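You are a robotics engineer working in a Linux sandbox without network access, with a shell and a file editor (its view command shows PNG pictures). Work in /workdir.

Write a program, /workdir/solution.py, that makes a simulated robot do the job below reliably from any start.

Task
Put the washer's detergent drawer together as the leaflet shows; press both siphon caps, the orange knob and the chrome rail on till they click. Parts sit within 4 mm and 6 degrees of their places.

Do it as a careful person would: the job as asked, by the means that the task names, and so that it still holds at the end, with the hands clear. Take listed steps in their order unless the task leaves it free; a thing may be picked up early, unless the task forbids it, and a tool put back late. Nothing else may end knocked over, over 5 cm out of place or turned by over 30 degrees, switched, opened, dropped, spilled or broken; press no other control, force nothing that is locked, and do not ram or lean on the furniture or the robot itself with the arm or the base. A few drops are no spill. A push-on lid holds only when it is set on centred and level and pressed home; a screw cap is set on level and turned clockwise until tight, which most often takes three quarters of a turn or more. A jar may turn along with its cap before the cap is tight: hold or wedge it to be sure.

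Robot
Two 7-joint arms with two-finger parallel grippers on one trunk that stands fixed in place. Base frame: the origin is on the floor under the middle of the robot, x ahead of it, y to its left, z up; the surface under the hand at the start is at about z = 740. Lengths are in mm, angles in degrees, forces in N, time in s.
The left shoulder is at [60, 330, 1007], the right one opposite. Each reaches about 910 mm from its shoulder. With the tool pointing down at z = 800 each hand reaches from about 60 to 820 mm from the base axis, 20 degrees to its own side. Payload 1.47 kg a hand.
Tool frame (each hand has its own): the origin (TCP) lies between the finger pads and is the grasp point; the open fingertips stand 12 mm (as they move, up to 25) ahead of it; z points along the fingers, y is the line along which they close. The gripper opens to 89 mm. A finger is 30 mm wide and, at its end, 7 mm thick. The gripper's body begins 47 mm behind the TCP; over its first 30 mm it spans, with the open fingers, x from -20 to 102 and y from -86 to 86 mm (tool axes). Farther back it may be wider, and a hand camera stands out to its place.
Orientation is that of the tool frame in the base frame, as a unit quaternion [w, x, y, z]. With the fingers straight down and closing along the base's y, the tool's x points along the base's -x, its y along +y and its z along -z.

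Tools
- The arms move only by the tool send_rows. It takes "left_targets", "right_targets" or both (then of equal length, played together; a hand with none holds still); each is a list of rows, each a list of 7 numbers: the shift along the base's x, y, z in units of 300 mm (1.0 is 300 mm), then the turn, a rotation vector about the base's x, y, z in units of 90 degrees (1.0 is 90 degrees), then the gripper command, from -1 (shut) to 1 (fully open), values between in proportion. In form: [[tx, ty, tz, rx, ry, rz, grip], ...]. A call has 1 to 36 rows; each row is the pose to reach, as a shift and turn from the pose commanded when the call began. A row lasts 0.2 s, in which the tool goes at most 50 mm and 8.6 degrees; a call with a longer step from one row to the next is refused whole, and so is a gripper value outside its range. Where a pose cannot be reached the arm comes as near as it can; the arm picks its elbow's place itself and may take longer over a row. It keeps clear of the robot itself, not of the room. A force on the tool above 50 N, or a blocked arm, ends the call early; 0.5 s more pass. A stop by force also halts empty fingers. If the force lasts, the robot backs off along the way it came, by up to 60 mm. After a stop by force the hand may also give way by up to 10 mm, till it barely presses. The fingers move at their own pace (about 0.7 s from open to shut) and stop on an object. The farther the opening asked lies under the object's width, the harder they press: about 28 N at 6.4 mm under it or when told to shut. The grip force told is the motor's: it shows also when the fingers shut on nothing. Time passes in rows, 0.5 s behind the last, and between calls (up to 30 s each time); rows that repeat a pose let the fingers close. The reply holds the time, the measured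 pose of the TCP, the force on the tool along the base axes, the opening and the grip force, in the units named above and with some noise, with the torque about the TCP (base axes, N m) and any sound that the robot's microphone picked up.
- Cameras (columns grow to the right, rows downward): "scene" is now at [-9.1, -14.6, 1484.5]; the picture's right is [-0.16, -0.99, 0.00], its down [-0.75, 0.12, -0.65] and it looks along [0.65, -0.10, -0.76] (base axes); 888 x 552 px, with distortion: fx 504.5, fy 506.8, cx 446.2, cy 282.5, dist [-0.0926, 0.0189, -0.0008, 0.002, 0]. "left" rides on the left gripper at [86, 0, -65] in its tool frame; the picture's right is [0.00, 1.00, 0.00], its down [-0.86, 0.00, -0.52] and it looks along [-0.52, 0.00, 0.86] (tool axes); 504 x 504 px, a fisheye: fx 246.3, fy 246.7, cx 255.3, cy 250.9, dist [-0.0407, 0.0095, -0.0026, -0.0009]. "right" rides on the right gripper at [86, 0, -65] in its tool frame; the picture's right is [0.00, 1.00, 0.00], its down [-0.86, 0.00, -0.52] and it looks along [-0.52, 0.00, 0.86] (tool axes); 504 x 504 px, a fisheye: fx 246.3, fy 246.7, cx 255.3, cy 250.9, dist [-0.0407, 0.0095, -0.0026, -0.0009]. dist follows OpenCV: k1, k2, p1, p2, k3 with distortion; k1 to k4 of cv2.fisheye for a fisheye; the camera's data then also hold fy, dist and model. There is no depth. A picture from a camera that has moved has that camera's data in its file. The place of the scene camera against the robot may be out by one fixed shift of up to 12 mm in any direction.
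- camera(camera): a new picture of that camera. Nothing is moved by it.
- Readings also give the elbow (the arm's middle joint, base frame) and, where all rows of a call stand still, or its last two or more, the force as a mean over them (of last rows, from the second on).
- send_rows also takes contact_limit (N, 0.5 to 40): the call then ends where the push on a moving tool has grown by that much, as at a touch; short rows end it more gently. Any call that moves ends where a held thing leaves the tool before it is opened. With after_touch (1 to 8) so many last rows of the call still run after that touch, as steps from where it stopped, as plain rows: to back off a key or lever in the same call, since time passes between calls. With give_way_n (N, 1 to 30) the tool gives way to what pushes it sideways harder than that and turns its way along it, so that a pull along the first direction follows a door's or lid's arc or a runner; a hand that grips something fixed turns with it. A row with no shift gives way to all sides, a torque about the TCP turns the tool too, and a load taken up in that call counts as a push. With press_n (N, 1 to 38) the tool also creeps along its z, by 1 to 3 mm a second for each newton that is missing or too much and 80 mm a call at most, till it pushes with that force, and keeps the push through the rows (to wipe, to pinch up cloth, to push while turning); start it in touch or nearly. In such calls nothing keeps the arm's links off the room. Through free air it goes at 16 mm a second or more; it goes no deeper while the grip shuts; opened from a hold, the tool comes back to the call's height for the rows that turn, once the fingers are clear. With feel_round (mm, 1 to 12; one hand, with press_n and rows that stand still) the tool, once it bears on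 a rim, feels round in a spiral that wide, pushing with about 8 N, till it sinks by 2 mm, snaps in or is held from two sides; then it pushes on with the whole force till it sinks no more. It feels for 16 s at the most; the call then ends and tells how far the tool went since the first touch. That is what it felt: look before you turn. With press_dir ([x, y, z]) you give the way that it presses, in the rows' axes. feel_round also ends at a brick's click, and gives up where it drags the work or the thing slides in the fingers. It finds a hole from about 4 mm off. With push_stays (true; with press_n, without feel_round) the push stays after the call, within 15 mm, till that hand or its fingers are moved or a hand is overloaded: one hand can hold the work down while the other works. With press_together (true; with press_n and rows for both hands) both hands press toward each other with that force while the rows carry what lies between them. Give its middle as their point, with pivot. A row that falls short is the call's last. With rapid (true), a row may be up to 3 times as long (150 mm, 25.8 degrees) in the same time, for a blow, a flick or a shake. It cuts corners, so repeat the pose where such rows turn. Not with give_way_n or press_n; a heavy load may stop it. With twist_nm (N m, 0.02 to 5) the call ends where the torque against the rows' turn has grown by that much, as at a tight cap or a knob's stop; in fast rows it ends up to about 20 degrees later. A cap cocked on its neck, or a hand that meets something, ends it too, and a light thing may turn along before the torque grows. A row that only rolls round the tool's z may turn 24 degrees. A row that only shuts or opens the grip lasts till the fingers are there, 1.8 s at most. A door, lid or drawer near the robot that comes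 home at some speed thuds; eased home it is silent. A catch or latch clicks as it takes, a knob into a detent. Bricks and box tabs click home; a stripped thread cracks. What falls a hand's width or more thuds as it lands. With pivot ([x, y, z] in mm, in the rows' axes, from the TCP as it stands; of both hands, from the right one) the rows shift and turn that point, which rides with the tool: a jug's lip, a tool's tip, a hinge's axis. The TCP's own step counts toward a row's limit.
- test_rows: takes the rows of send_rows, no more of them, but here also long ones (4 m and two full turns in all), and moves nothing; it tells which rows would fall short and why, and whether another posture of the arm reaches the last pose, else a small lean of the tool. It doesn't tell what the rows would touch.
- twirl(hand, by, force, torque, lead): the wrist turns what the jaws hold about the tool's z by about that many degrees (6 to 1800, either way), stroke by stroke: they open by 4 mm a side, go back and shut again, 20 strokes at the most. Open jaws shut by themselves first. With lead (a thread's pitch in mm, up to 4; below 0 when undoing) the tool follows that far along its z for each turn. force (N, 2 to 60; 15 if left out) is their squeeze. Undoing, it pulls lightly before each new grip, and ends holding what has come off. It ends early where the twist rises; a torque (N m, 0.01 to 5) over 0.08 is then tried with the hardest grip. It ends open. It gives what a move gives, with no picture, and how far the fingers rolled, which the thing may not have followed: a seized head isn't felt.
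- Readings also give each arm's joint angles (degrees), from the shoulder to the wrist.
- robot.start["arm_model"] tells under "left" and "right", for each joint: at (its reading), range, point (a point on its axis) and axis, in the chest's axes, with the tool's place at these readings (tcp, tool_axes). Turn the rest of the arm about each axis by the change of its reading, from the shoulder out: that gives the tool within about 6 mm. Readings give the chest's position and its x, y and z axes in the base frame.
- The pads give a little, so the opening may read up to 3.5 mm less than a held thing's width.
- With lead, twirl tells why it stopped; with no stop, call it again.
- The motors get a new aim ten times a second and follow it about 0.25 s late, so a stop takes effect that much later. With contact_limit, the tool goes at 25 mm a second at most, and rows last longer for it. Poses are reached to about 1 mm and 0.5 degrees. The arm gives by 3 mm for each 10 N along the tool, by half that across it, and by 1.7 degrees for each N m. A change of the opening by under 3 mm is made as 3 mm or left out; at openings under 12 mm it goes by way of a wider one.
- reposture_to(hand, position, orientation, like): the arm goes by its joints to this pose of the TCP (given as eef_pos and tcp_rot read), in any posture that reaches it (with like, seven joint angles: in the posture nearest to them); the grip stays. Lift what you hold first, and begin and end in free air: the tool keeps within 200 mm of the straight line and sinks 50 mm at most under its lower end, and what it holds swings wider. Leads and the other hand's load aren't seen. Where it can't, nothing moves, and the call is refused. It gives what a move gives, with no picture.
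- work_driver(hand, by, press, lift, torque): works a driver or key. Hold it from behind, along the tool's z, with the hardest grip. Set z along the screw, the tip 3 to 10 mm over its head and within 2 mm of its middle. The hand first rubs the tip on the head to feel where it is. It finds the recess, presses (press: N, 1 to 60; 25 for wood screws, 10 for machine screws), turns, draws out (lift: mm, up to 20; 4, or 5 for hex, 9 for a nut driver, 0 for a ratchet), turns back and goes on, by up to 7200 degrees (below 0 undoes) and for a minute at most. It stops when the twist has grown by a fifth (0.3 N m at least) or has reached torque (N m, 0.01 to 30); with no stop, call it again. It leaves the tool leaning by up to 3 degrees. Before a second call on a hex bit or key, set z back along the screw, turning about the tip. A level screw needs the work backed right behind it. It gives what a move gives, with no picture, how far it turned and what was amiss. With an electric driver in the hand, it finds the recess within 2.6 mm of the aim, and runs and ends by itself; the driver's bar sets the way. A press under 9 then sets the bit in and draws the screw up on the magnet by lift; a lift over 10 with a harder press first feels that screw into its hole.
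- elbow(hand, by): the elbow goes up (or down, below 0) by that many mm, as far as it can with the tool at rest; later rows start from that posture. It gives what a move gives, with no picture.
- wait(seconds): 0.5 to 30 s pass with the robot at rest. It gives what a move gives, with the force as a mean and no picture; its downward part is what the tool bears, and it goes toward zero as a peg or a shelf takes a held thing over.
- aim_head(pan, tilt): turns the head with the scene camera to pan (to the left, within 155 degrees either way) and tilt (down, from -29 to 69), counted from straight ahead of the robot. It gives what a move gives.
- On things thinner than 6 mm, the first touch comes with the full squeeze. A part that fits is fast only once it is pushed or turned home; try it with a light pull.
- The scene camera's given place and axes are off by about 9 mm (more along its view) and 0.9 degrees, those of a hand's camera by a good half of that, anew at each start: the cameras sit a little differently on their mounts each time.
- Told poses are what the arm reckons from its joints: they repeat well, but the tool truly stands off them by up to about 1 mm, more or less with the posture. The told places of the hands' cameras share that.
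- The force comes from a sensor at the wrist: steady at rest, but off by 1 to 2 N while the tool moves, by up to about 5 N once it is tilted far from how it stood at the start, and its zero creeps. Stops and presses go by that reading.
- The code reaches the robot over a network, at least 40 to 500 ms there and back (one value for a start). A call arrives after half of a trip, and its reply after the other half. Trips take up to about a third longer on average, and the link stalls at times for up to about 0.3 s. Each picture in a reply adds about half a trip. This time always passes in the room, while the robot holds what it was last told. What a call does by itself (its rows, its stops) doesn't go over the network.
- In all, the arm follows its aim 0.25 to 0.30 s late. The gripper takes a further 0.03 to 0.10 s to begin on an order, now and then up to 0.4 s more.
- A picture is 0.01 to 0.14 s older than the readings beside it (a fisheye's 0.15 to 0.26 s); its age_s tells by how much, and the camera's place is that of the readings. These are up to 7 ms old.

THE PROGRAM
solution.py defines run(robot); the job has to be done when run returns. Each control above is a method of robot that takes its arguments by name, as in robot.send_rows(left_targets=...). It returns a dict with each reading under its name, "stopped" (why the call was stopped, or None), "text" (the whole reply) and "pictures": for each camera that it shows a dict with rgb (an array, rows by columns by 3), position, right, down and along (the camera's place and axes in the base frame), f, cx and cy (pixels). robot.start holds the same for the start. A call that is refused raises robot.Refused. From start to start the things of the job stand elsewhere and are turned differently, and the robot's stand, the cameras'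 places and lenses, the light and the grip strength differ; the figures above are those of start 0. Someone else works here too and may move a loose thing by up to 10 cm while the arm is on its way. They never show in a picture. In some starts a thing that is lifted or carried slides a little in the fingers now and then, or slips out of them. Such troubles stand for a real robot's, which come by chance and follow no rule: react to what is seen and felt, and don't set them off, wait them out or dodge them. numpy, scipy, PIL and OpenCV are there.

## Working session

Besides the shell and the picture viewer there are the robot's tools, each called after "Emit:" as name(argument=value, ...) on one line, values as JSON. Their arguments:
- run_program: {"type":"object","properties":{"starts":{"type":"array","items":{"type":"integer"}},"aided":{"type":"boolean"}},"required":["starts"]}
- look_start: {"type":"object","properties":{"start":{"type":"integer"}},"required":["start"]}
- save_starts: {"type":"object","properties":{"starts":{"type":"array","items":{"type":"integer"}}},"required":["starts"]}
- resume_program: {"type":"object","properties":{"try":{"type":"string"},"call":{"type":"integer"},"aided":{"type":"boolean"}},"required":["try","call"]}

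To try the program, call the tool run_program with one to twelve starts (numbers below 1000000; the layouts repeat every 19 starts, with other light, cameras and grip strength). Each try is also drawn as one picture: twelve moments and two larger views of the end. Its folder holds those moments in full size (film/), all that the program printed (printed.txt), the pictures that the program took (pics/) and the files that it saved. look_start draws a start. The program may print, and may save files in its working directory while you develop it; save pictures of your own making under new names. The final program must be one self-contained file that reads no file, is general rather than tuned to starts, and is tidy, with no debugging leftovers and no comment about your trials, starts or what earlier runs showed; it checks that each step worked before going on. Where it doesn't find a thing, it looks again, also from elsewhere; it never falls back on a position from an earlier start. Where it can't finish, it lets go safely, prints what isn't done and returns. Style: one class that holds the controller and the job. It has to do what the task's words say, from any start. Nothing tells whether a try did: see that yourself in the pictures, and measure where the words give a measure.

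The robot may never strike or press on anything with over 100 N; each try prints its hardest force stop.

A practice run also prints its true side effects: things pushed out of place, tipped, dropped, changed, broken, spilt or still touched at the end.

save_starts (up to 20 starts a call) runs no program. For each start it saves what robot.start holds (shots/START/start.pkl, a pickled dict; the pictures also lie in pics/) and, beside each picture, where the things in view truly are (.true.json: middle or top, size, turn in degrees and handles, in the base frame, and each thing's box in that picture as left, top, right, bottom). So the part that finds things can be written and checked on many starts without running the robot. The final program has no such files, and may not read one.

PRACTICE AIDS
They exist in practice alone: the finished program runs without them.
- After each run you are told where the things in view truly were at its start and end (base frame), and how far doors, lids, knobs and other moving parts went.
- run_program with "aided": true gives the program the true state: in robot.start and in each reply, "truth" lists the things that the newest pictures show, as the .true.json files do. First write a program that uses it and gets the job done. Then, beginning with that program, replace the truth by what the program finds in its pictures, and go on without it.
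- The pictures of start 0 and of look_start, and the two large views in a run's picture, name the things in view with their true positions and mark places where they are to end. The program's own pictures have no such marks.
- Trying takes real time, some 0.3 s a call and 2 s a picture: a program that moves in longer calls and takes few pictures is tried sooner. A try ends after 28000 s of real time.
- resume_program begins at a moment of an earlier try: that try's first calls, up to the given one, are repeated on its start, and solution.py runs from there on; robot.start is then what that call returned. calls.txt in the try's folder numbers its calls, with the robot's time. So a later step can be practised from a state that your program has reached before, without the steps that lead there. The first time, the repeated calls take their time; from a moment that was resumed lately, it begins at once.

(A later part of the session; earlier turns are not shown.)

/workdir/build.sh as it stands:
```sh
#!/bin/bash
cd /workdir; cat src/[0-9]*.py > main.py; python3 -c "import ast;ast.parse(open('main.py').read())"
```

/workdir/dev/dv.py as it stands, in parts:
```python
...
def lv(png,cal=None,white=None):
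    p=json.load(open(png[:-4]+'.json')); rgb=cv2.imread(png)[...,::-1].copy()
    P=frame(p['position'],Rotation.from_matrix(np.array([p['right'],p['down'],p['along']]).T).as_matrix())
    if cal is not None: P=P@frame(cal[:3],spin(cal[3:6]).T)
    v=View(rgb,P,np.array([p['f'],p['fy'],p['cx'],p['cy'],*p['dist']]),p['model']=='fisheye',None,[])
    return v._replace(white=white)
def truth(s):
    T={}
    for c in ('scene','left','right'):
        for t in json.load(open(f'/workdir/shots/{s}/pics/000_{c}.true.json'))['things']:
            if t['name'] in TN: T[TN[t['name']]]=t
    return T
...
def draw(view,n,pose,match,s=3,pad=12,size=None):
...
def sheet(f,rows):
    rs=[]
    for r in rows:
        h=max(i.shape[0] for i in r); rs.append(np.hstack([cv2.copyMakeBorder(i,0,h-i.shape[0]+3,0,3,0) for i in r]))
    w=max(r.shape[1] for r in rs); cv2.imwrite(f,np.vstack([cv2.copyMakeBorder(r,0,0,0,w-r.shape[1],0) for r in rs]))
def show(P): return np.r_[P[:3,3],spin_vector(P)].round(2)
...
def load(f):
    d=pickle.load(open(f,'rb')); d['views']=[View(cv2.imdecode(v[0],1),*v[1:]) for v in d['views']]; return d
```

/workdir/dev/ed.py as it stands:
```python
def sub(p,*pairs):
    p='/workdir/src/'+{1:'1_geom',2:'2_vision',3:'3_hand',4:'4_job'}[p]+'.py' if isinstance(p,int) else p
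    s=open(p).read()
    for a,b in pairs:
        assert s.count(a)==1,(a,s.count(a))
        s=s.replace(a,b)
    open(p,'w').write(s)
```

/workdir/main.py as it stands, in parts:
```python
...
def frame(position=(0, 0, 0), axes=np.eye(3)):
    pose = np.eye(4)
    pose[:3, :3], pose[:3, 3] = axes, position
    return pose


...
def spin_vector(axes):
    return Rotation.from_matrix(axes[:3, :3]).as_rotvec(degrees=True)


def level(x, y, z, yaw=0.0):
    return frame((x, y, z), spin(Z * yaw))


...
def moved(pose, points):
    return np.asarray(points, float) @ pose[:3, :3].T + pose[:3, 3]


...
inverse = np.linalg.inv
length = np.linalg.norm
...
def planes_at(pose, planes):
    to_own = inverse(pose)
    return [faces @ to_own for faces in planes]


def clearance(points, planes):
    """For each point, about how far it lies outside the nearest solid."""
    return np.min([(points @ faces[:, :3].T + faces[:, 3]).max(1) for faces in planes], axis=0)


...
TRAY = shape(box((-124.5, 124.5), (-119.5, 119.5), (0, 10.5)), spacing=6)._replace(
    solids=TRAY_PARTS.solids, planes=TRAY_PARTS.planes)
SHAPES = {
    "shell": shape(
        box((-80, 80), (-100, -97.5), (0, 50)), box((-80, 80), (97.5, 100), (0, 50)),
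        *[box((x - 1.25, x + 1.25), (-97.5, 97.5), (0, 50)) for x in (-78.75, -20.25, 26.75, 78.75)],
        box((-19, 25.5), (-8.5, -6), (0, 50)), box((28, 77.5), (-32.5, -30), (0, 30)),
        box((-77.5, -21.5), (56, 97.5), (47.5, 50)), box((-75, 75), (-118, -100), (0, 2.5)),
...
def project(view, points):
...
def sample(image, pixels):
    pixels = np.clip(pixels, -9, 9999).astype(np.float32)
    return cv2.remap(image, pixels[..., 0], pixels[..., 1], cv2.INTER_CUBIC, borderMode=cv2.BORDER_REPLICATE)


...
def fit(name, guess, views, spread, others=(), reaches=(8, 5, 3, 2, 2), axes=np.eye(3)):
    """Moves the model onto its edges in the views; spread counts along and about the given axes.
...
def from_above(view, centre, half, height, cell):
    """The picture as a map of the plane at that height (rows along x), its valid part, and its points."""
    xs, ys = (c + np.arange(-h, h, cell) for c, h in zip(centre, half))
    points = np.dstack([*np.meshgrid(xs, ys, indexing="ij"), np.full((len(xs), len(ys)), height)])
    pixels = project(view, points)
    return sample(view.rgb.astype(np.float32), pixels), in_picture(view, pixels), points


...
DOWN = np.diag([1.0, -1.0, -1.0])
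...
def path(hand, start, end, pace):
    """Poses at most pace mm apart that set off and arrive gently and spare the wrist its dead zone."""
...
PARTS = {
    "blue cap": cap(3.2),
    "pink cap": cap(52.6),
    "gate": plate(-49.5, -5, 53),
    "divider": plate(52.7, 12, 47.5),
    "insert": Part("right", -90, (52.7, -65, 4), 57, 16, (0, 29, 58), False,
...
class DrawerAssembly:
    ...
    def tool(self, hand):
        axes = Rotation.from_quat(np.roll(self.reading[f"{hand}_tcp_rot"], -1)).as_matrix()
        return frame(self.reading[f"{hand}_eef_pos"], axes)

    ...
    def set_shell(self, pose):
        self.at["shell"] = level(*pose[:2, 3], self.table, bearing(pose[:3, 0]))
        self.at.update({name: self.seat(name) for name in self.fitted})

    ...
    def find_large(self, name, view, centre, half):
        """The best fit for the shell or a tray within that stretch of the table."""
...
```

```bash
cd /workdir && python3 - <<'E'
import sys; sys.path.insert(0,'dev')
from ed import sub
sub(4,("""        image, valid, grid = from_above(view, (450, 0), (300, 500), self.table, 5)
""","""        self.bench = self.find_bench(view)

    def find_bench(self, view):
        \"\"\"The nearest place at which the finished drawer has bare table all round it.\"\"\"
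        image, valid, grid = from_above(view, (450, 0), (300, 500), self.table, 5)
"""),
("""        taken = cv2.blur(np.float32(~bare & (sample(shell, project(view, grid)) == 0)), (65, 49))
        self.bench = grid.reshape(-1, 3)[np.argmin(3000 * taken + length(grid[..., :2] - (440, 0), axis=-1))]
""","""        taken = np.float32(~bare & (sample(shell, project(view, grid)) == 0))
        taken = cv2.blur(cv2.morphologyEx(taken, cv2.MORPH_OPEN, np.ones((3, 3))), (63, 51), anchor=(34, 19))
        return grid.reshape(-1, 3)[np.argmin(20000 * taken + length((grid[..., :2] - (430, 0)) * (1, 3), axis=-1))]
"""),
('''"""Finds the shell, the trays, and a bare stretch of table within easy reach of both hands."""''','''"""Finds the shell, the trays, and a place to work at within easy reach of both hands."""'''))
E
./build.sh; cd dev; cat > bench.py <<'E'
from dv import *
ims=[]
for d in sorted(glob.glob('/workdir/runs/01[467]_*')):
    s=int(d.split('start')[1]); T=truth(s%19)
    f=sorted(glob.glob(d+'/pics/*_scene.png'))[1]; v=lv(f)
    j=DrawerAssembly.__new__(DrawerAssembly); j.at={}; j.table=740; j.fitted=[]
    j.set_shell(j.find_large('shell',v,(530,0),(290,320)).pose)
    b=j.find_bench(v)
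    t=T['rail']; R=level(*t['centre'][:2],740,t['yaw'])@frame((0,-15,0)); t=T['gate']; Lt=level(*t['centre'][:2],740,t['yaw'])@frame((-60,-60,0))
    pts=np.vstack([moved(level(*b),SHAPES['shell'].points),moved(level(*b)@frame(PARTS['panel'].seat),SHAPES['panel'].points)]); pts[:,2]=742
    print(s,b[:2],'tray gap',round(min(clearance(moved(inverse(Q),pts),TRAY.planes).min() for Q in (R,Lt))),end=' | ')
    if s in (108,112,102,99,96,105,1,109):
        im=from_above(v,(450,0),(300,500),740,3)[0].clip(0,255).astype(np.uint8)[...,::-1].copy()
        c=(b[:2]-(150,-500))/3; cv2.rectangle(im,(int(c[1]-41),int(c[0]-32)),(int(c[1]+33),int(c[0]+32)),(0,0,255)); ims.append(im[::-1,::-1])
sheet('/tmp/b.png',[ims[:4],ims[4:]])
E
python3 bench.py
```

```text
0 [395   0] tray gap 44 | 1 [325   0] tray gap 78 | 12 [430   0] tray gap 74 | 14 [350   0] tray gap 54 | 5 [430   0] tray gap 85 | 6 [310   0] tray gap 72 | 102 [345   0] tray gap 62 | 103 [355  10] tray gap 54 | 104 [395   0] tray gap 66 | 105 [360   0] tray gap 54 | 107 [430   0] tray gap 74 | 109 [335   0] tray gap 69 | 100 [430   0] tray gap 85 | 101 [345   0] tray gap 41 | 106 [405   0] tray gap 48 | 108 [415   0] tray gap 28 | 110 [385   0] tray gap 67 | 111 [350   0] tray gap 59 | 112 [395   5] tray gap 54 | 95 [380   0] tray gap 57 | 96 [340   0] tray gap 66 | 97 [335   0] tray gap 44 | 98 [350  10] tray gap 51 | 99 [365   0] tray gap 80 | 
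```

View /tmp/b.png

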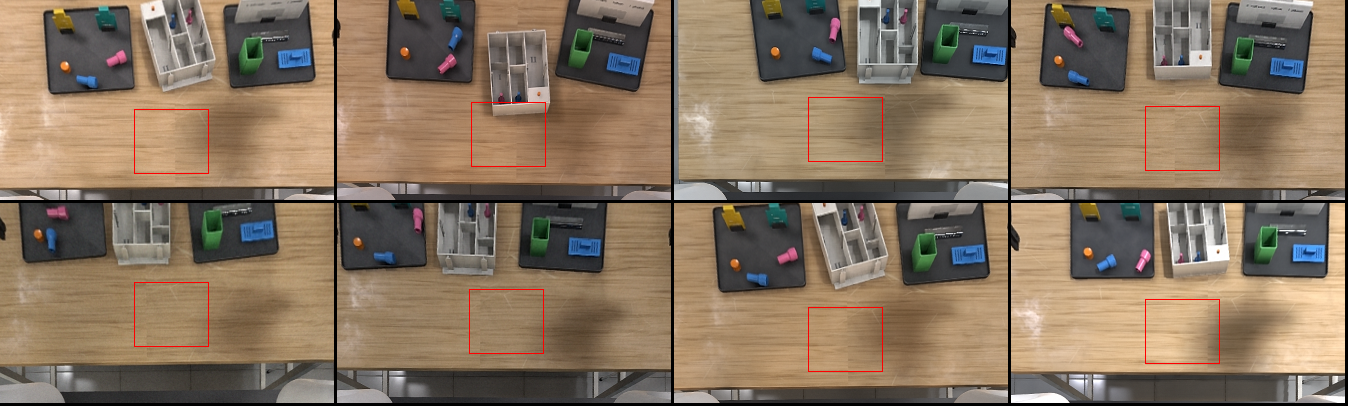

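```bash
cd /workdir; sed -n '4,10p' runs/017_start111/log.txt | cut -c1-150; sed -n '/== gate/,/== insert/p' runs/017_start111/log.txt | cut -c1-150 | sed 's/  */ /g'; sed -n '4,10p' runs/016_start102/printed.txt | cut -c1-150;  sed -n '/== divider/,/== insert/p' runs/016_start102/printed.txt | cut -c1-150 | sed 's/  */ /g'
```

```text
  8 large shell 0.98 [623.6  -3.1 740. ] -69
  cal left [-5.81  2.15  9.98 -0.59 -0.14  0.84] [618.46   3.77 740.     0.     0.   -69.64]
  19 touch 4 True 29.7 [ 0.1 -0.3 -2.5]
  23 large shell 0.97 [395.7   9.2 740. ] -1
  26 touch 3 True 50.5 [-0.2 -0.2  0.5]
  cal left [-7.34  2.85  8.82 -0.47  0.25 -0.55] [396.09   8.92 740.5    0.     0.     0.35]
  cal right [-0.6  -1.25  7.68 -0.25 -0.08  0.17] [396.03  10.71 740.5    0.     0.     0.4 ]
== gate: call 131 t=271.5 real=330 cpu=13
 135 locate gate 0.84 [686.7 213.6 775.2] x95 z116 tilt0
 138 locate gate 0.81 [686.7 214.4 775.3] x94 z139 tilt0
 141 close gate left [686.5 214.4 813.9 -85.9 0.2 0. ] 12 12.1
 147 hand gate 0.75 shell 0.87 [ 1.3 -1.1] off [-0.6 -0.1 93.7] [-1.3 0. 2. ] slid [ 0.9 1.8 -2.3]
 150 hand gate 0.71 shell 0.86 [-0.3 0.1] off [ 0.2 -0.7 53.5] [0.2 0.1 1.1] slid [0.1 0.1 0. ]
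 152 down True [ 1.7 -0.3 43.7]
 155 hand gate 0.73 shell 0.84 [1.1 1. ] off [-2.4 -0.8 52.4] [0.5 0.1 1.4] slid [ 0.2 -0.4 0.4]
 158 hand gate 0.73 shell 0.86 [-0.1 -0. ] off [ 0.5 -0.1 53.5] [0.3 0.3 0.1] slid [-0. 0.3 -0.5]
 161 down True [ 0.6 -2. 44.1]
 164 hand gate 0.72 shell 0.88 [ 0.5 -0.4] off [-1.6 0.6 53. ] [ 0.3 -0.1 1.4] slid [-0.8 -0.4 0.1]
 167 hand gate 0.69 shell 0.89 [0.1 0.1] off [ 0.3 -0.4 52.7] [ 0.2 0.8 -0. ] slid [ 0.1 -0. -0. ]
 170 down True [ 0.7 0.7 48. ]
 173 hand gate 0.70 shell 0.88 [-0.1 -0.2] off [-1.1 0.4 53. ] [-0. 0.5 0.1] slid [-0.7 0.5 -0.2]
 176 down True [ 2.5 -0.6 47. ]
 179 hand gate 0.69 shell 0.89 [-0.9 0.2] off [ 1. 0.6 52.8] [ 0. 0.4 -0. ] slid [ 0.9 -0.2 0.2]
 182 hand gate 0.68 shell 0.89 [-0. 0.] off [ 0.2 0.4 52.9] [ 0. 0.2 -0.1] slid [-0.1 0. -0.3]
 185 down True [-0.3 0.3 48.1]
Setback: the gate does not go in.
 193 large shell 0.97 [398. 9.8 740.5] -2
 198 hand gate 0.70 shell 0.88 [ 0.3 -1.3] off [-0.7 2. 92.2] [ 0.1 -0.5 0.2] slid [-0.4 -0.2 -0.4]
 201 hand gate 0.66 shell 0.86 [ 0.1 -0.2] off [ 0.3 -0.3 52.4] [ 0. -0.1 -0.2] slid [-0.2 -0.1 0.6]
 203 down True [ 0.1 -0.5 43.8]
 206 hand gate 0.65 shell 0.85 [0.4 0.7] off [-1.2 -1.3 53.2] [-0. 0.5 0.8] slid [-0.5 0.3 -0.1]
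 209 down True [ 0.3 -1.8 43.6]
 212 hand gate 0.65 shell 0.84 [ 1.3 -0.1] off [-2. -0.6 53.5] [0.6 1.2 1.4] slid [ 0. 0.1 -0.2]
 215 hand gate 0.64 shell 0.86 [-0.1 0.2] off [ 0.3 0.7 53.3] [-0.2 -1.8 -0.2] slid [-0.4 -0.4 0.1]
 218 hand gate 0.65 shell 0.87 [0.1 0.2] off [ 0.3 -0.5 52.2] [-0.3 0.7 -0.2] slid [-0.3 0.1 -0. ]
 221 down True [ 0.6 0.6 47.7]
 224 hand gate 0.64 shell 0.86 [ 0.2 -0.1] off [-1.1 1.1 53. ] [-0.4 -0.7 -0.6] slid [ 0. -0.3 -0.1]
 227 hand gate 0.62 shell 0.86 [-0.1 0.1] off [ 0.9 -0.1 53.6] [ 0.4 0.9 -0.1] slid [-0. 0.3 -0.5]
 230 hand gate 0.61 shell 0.87 [0. 0.2] off [-1. -0.5 53.3] [-0.5 -0.1 -0.1] slid [-0.3 -0.5 0.3]
 233 down True [ 2.1 -0.1 47.4]
 236 hand gate 0.59 shell 0.87 [-0.1 -0.2] off [-1.3 -0.5 53. ] [-0. 0.4 -0.3] slid [-0. 0.5 -0.2]
 239 down True [ 0.1 -0.4 43.6]
Setback: the gate does not go in.
 247 large shell 0.98 [400.4 10.9 740.5] -6
 252 hand gate 0.70 shell 0.87 [ 0.3 -1.2] off [-0.4 1.5 92.4] [-0.1 -0.6 -1.9] slid [ 0.4 -1.3 0.1]
 255 hand gate 0.62 shell 0.88 [-0.1 -0. ] off [ 0.1 -0.6 52.9] [-0.8 0.5 0.7] slid [-0.2 1.4 -0.2]
 257 down True [ 0.7 -0.7 1.6]
 257 release [ 0.7 -0.7 1.6]
 264 touch 4 True 66.1 [-0.4 0. -0.1]
== divider: call 265 t=458.5 real=624 cpu=23
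 268 locate divider 0.7 [678.4 334.4 775.2] x-87 z139 tilt0
 272 locate divider 0.86 [679. 333.1 775.2] x-86 z138 tilt0
 275 locate divider 0.87 [678.5 334.1 775.3] x-87 z151 tilt0
 278 close divider left [678.3 334.2 813.9 -87.5 0.2 0. ] 12 12.1
 285 hand divider 0.73 shell 0.87 [0.2 0.4] off [ 1.4 -1.1 91.9] [-1.1 -0.2 1.4] slid [ 1.5 1.2 -0.4]
 288 hand divider 0.77 shell 0.86 [-0.2 -0. ] off [-0.7 -0.4 53.6] [-0.2 0.8 0.6] slid [-1.1 0.3 -0.7]
 290 down True [-0.1 -0.8 1.4]
 290 release [-0.1 -0.8 1.4]
 297 touch 4 True 66.2 [-0.6 0.1 0.2]
== insert: call 298 t=522.1 real=701 cpu=24
  8 large shell 0.97 [500.6 -26.3 740. ] 95
  cal right [ 5.18  0.74  4.7   0.17 -0.05  0.64] [501.01 -31.45 740.     0.     0.    94.11]
  19 touch 4 True 29.7 [ 0.  -0.1 -2.1]
  23 large shell 0.99 [379.2   0.8 740. ] 0
  26 touch 3 True 49.9 [-0.5  0.4  0.6]
  cal right [ 4.87  0.23  4.93 -0.01  0.09  0.41] [378.84   1.57 739.9    0.     0.    -0.18]
  cal left [-6.17 -0.81 -8.85 -0.16 -0.15 -0.26] [379.51   0.37 739.9    0.     0.    -0.32]
== divider: call 160 t=338.3 real=432 cpu=18
 163 locate divider 0.75 [676.8 280.3 774.5] x86 z98 tilt0
 166 locate divider 0.86 [676.2 280.2 774.6] x86 z74 tilt0
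 169 close divider left [676.2 280.2 813.2 -94.4 -0. -0. ] 12 12.0
 176 hand divider 0.82 shell 0.86 [-0.3 0.4] off [ 1. -1.2 93.1] [-0.7 0.1 1.4] slid [ 0.9 0.9 -0.6]
 179 hand divider 0.81 shell 0.86 [ 0. -0.1] off [-0. 0.5 52.8] [0.8 0.2 1. ] slid [-0.6 0.1 -0.3]
 181 down True [ 0.6 -0.9 42.2]
 184 hand divider 0.80 shell 0.85 [-0.3 2.9] off [-1.6 0.4 53.2] [0.4 0.4 2.7] slid [-0.2 -0.1 0.3]
 187 hand divider 0.77 shell 0.88 [0.2 0.2] off [-0.2 -0.1 53.1] [-0.1 -0.4 -0.1] slid [ 0.2 0.1 -0.4]
 190 down True [ 1.1 -1.2 42.7]
 193 hand divider 0.80 shell 0.89 [-0.1 1.9] off [-1.5 0.3 53.5] [0.3 0.8 1.2] slid [-0.5 -0. -0.1]
 196 down True [-0.3 0.1 43.2]
 199 hand divider 0.74 shell 0.87 [0.5 1.6] off [-0.2 -0.4 53. ] [ 0.5 -0.1 0.4] slid [ 0.5 0. -0.2]
 202 down True [ 2.2 -0.2 1.4]
 202 release [ 2.2 -0.2 1.4]
 207 refit 0.93 [2.1 1.8]
 209 touch 4 True 66.5 [ 0.5 -0.3 -0.2]
== insert: call 210 t=418.7 real=558 cpu=20
```

```bash
cd /workdir/dev && cat > mv.py <<'E'
from dv import *
rows=[]
for f in sys.argv[1:]:
    d=load('/workdir/runs/'+f+'.pkl'); hand,name,held,w=d['held']; tool=d['tool']
    planes=[fc for n,p in d['at'].items() if 'tray' not in n for fc in planes_at(p,SHAPES[n].planes)]
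    r=fit(name,tool@held,d['views'],(4,1,4,1,3,1),planes,axes=tool[:3,:3])
    print(f,round(r.score,2),show(inverse(tool)@r.pose@frame(axes=DOWN)))
    rows+= [draw(v,name,r.pose,m,size=380,pad=25) for v,m in zip(d['views'],r.matches)]
sheet('/tmp/m.png',[rows[i:i+4] for i in range(0,len(rows),4)])
E
python3 mv.py 017_start111/meas_147 017_start111/meas_150 016_start102/meas_176 016_start102/meas_179
```

```text
017_start111/meas_147 0.75 [ 0.68  1.78 67.29 -1.45  0.06 -1.93]
017_start111/meas_150 0.71 [ 0.81  1.92 67.33 -1.14 -0.27 -2.93]
016_start102/meas_176 0.82 [ 1.34  0.94 69.09 -0.57 -0.03 -1.94]
016_start102/meas_179 0.81 [ 0.7   1.06 68.79 -0.39 -0.43 -2.46]
```

View /tmp/m.png

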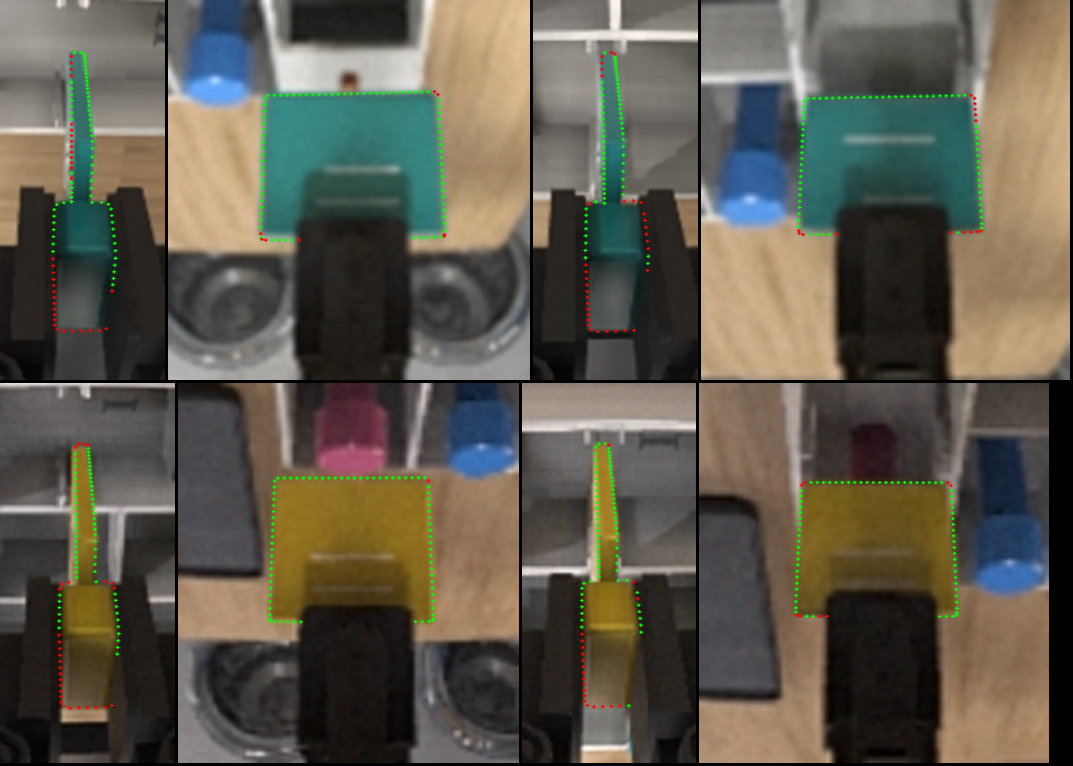

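```bash
cd /workdir/dev; cat > ms.py <<'E'
from dv import *
import collections
SP={'old':(4,1,4,1,3,1),'lock':(4,1,4,.04,3,.04)}
out=collections.defaultdict(list)
for d_ in sorted(glob.glob('/workdir/runs/01[67]_*')):
    seen={}
    for f in sorted(glob.glob(d_+'/meas_*.pkl'),key=lambda f:int(f.split('_')[-1][:-4])):
        d=load(f); hand,name,held,w=d['held']; tool=d['tool']
        k=seen.setdefault(name,[held,0]); k[1]+=1
        if k[1]>2: continue
        planes=[fc for n,p in d['at'].items() if 'tray' not in n for fc in planes_at(p,SHAPES[n].planes)]
        for tag,sp in SP.items():
            r=fit(name,tool@k[0],d['views'],sp,planes,axes=tool[:3,:3]); H=inverse(tool)@r.pose
            b=moved(H,(0,0,0))-moved(k[0],(0,0,0))
            out[name.split()[-1],k[1],tag].append(np.r_[r.score,b,spin_vector(H@inverse(k[0]))])
for k in sorted(out):
    a=np.array(out[k]); print(*k,len(a),a.mean(0),a.std(0))
E
python3 ms.py
```

```text
cap 1 lock 36 [ 0.69  0.04 -0.34 -0.58 -0.    0.41  0.  ] [0.07 1.25 0.52 1.46 0.   1.35 0.  ]
cap 1 old 36 [ 0.69  0.04 -0.35 -0.57 -0.09  0.42  0.06] [0.07 1.25 0.55 1.46 0.22 1.35 0.16]
cap 2 lock 36 [ 0.72  0.01 -0.51 -0.17 -0.   -0.08  0.  ] [0.07 1.08 0.59 1.48 0.   1.14 0.  ]
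cap 2 old 36 [ 0.72  0.   -0.49 -0.17 -0.11 -0.08  0.07] [0.07 1.07 0.61 1.48 0.25 1.14 0.17]
cover 1 lock 18 [ 0.57 -0.19  0.01 -0.59 -0.    5.62 -0.  ] [0.06 0.62 0.72 0.58 0.   2.94 0.  ]
cover 1 old 18 [ 0.63 -0.6  -0.1  -0.14  1.18  2.93 -0.34] [0.04 0.59 0.7  0.73 0.99 3.04 0.52]
cover 2 lock 18 [ 0.63  0.28 -0.29 -1.45  0.    5.72 -0.  ] [0.04 0.74 0.69 0.66 0.   1.71 0.01]
cover 2 old 18 [ 0.67  0.03 -0.3  -0.83  1.27  3.67  0.  ] [0.04 0.7  0.7  0.69 0.73 2.19 0.46]
divider 1 lock 18 [ 0.79  1.27 -0.    0.08 -0.    0.43 -0.  ] [0.03 0.67 0.38 1.28 0.   0.4  0.  ]
divider 1 old 18 [ 0.8   1.26  0.18  0.02 -0.18  0.37 -0.31] [0.03 0.67 0.6  1.3  0.37 0.39 0.69]
divider 2 lock 18 [ 0.76  0.63 -0.01  0.1  -0.   -0.5  -0.  ] [0.03 0.71 0.43 1.19 0.   0.63 0.  ]
divider 2 old 18 [ 0.77  0.62  0.16  0.02 -0.18 -0.55 -0.19] [0.03 0.71 0.66 1.22 0.39 0.63 0.68]
gate 1 lock 18 [ 0.78  0.25  0.16 -0.61  0.    0.04  0.  ] [0.06 0.64 0.35 2.32 0.   0.48 0.  ]
gate 1 old 18 [ 0.79  0.21  0.31 -0.66 -0.04 -0.04 -0.18] [0.06 0.66 0.76 2.35 0.63 0.56 0.97]
gate 2 lock 18 [ 0.74  0.81  0.12  0.12 -0.    0.47  0.  ] [0.06 0.75 0.39 2.28 0.   0.64 0.  ]
gate 2 old 18 [ 0.77  0.76  0.34 -0.02 -0.04  0.39 -0.37] [0.06 0.71 0.71 2.34 0.41 0.64 1.07]
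insert 1 lock 18 [ 0.5   0.36  0.13  0.11 -0.    0.2   0.  ] [0.06 1.03 0.6  1.24 0.   0.8  0.  ]
insert 1 old 18 [ 0.51  0.26  0.48  0.13 -0.42  0.07  0.03] [0.05 1.06 0.86 1.21 0.63 0.92 0.66]
insert 2 lock 18 [ 0.56  0.09  0.14  0.78 -0.    0.09  0.  ] [0.07 1.11 0.51 1.05 0.   0.65 0.  ]
insert 2 old 18 [ 0.58  0.09  1.06  0.87 -1.08  0.06 -0.1 ] [0.08 1.15 0.47 0.97 0.47 0.62 0.32]
knob 1 lock 18 [ 0.75  1.03 -0.   -0.69 -0.    1.03 -0.  ] [0.06 0.43 0.43 0.28 0.   0.45 0.  ]
knob 1 old 18 [ 0.76  1.02  0.   -0.69 -0.01  1.02 -0.01] [0.06 0.41 0.43 0.27 0.07 0.46 0.02]
knob 2 lock 18 [ 0.63  1.37 -0.11 -0.79  0.    1.05 -0.  ] [0.06 0.49 0.4  0.45 0.   0.37 0.  ]
knob 2 old 18 [ 0.63  1.37 -0.11 -0.78  0.    1.07 -0.  ] [0.06 0.49 0.39 0.45 0.06 0.36 0.01]
panel 1 lock 18 [ 0.79  0.46  0.22 -0.74 -0.    0.01  0.01] [0.03 1.14 0.51 0.83 0.01 0.24 0.02]
panel 1 old 18 [ 0.81  0.45  0.28 -0.74 -0.04 -0.01  0.14] [0.03 1.13 0.64 0.81 0.46 0.24 0.18]
panel 2 lock 18 [ 0.8   0.34  0.33 -0.62 -0.   -0.02  0.01] [0.04 0.99 0.5  0.93 0.01 0.24 0.02]
panel 2 old 18 [ 0.82  0.35  0.59 -0.6  -0.27 -0.05  0.08] [0.03 1.01 0.71 0.93 0.67 0.25 0.17]
rail 1 lock 17 [ 0.85  1.66  0.2  -0.31  0.   -0.16 -0.01] [0.03 1.25 0.51 0.97 0.   0.38 0.01]
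rail 1 old 17 [ 0.85  1.66  0.08 -0.31  0.58 -0.1  -0.14] [0.03 1.26 0.52 0.96 0.32 0.34 0.26]
rail 2 lock 17 [ 0.8   1.61  0.31 -0.17  0.   -0.15 -0.  ] [0.04 0.83 0.35 1.08 0.   0.51 0.01]
rail 2 old 17 [ 0.8   1.63  0.14 -0.24  0.53 -0.14 -0.07] [0.04 0.78 0.27 1.03 0.56 0.45 0.53]
```

```bash
cd /workdir && python3 - <<'E'
import sys; sys.path.insert(0,'dev')
from ed import sub
sub(4,("(4, 1, 4, 1, 3, 1), self.planes()","(4, 1, 4, 0.04, 3, 0.04), self.planes()"),
('"""Measures how the held part sits in the fingers, where it may have slid or swung."""','"""Measures how the held part sits between the flat pads, where it may slide or swing but not turn otherwise."""'))
E
./build.sh; cd dev; sed -i 's/(4,1,4,1,3,1)/(4,1,4,.04,3,.04)/; s/size=380,pad=25/size=330,pad=14/' mv.py; A=$(for s in 96 110; do for p in knob cover; do grep "hand $p" ../runs/017_start$s/log.txt | head -2 | tail -1 | awk -v s=$s '{print "017_start" s "/meas_" $1}'; done; done); python3 mv.py $A
```

```text
017_start96/meas_275 0.64 [ 1.58  0.29 27.91  0.46  1.05 45.02]
017_start96/meas_246 0.7 [-0.87  0.39 36.74 -0.2   6.05 -0.34]
017_start110/meas_293 0.5 [ 2.08  0.52 28.99  0.38  0.99 44.95]
017_start110/meas_263 0.66 [-0.95 -0.74 35.32  1.97  3.91 -0.33]
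```

View /tmp/m.png

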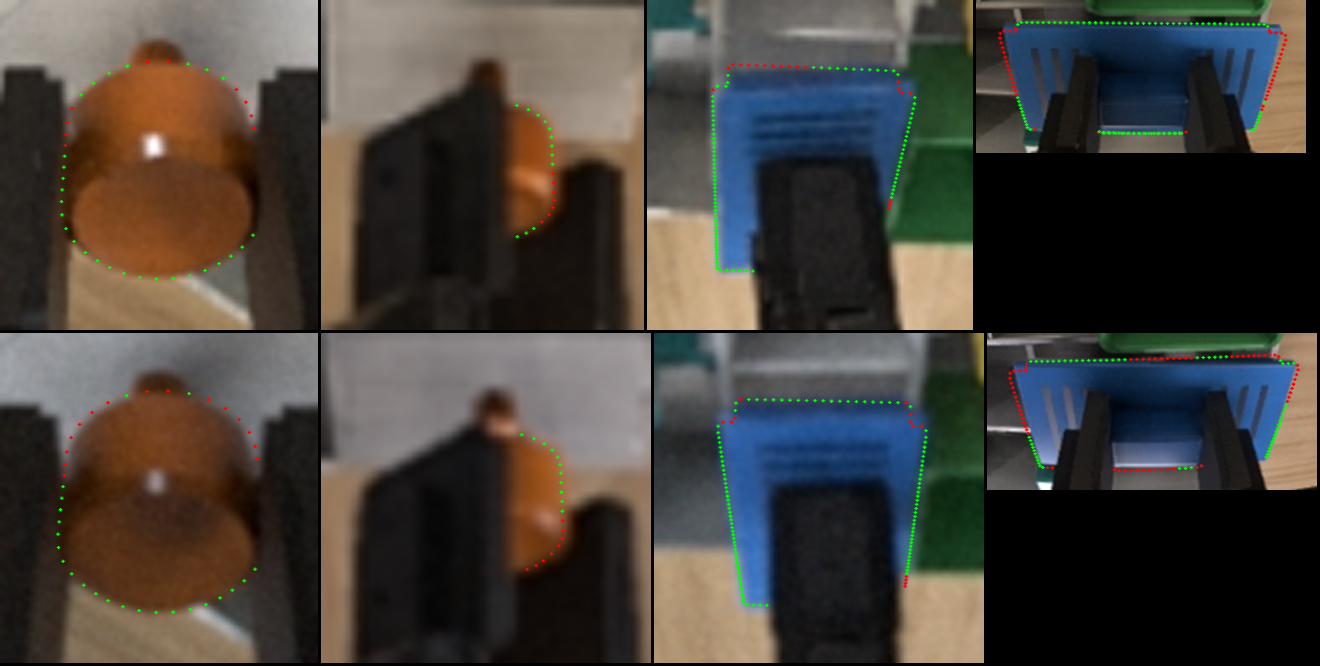

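```bash
cd /workdir && wc -l src/* && cat solution.py
```

```text
  171 src/1_geom.py
  299 src/2_vision.py
  195 src/3_hand.py
  733 src/4_job.py
 1398 total
import sys; sys.path.insert(0,'/workdir/dev')
from hook import *
def run(robot): go(robot)
```

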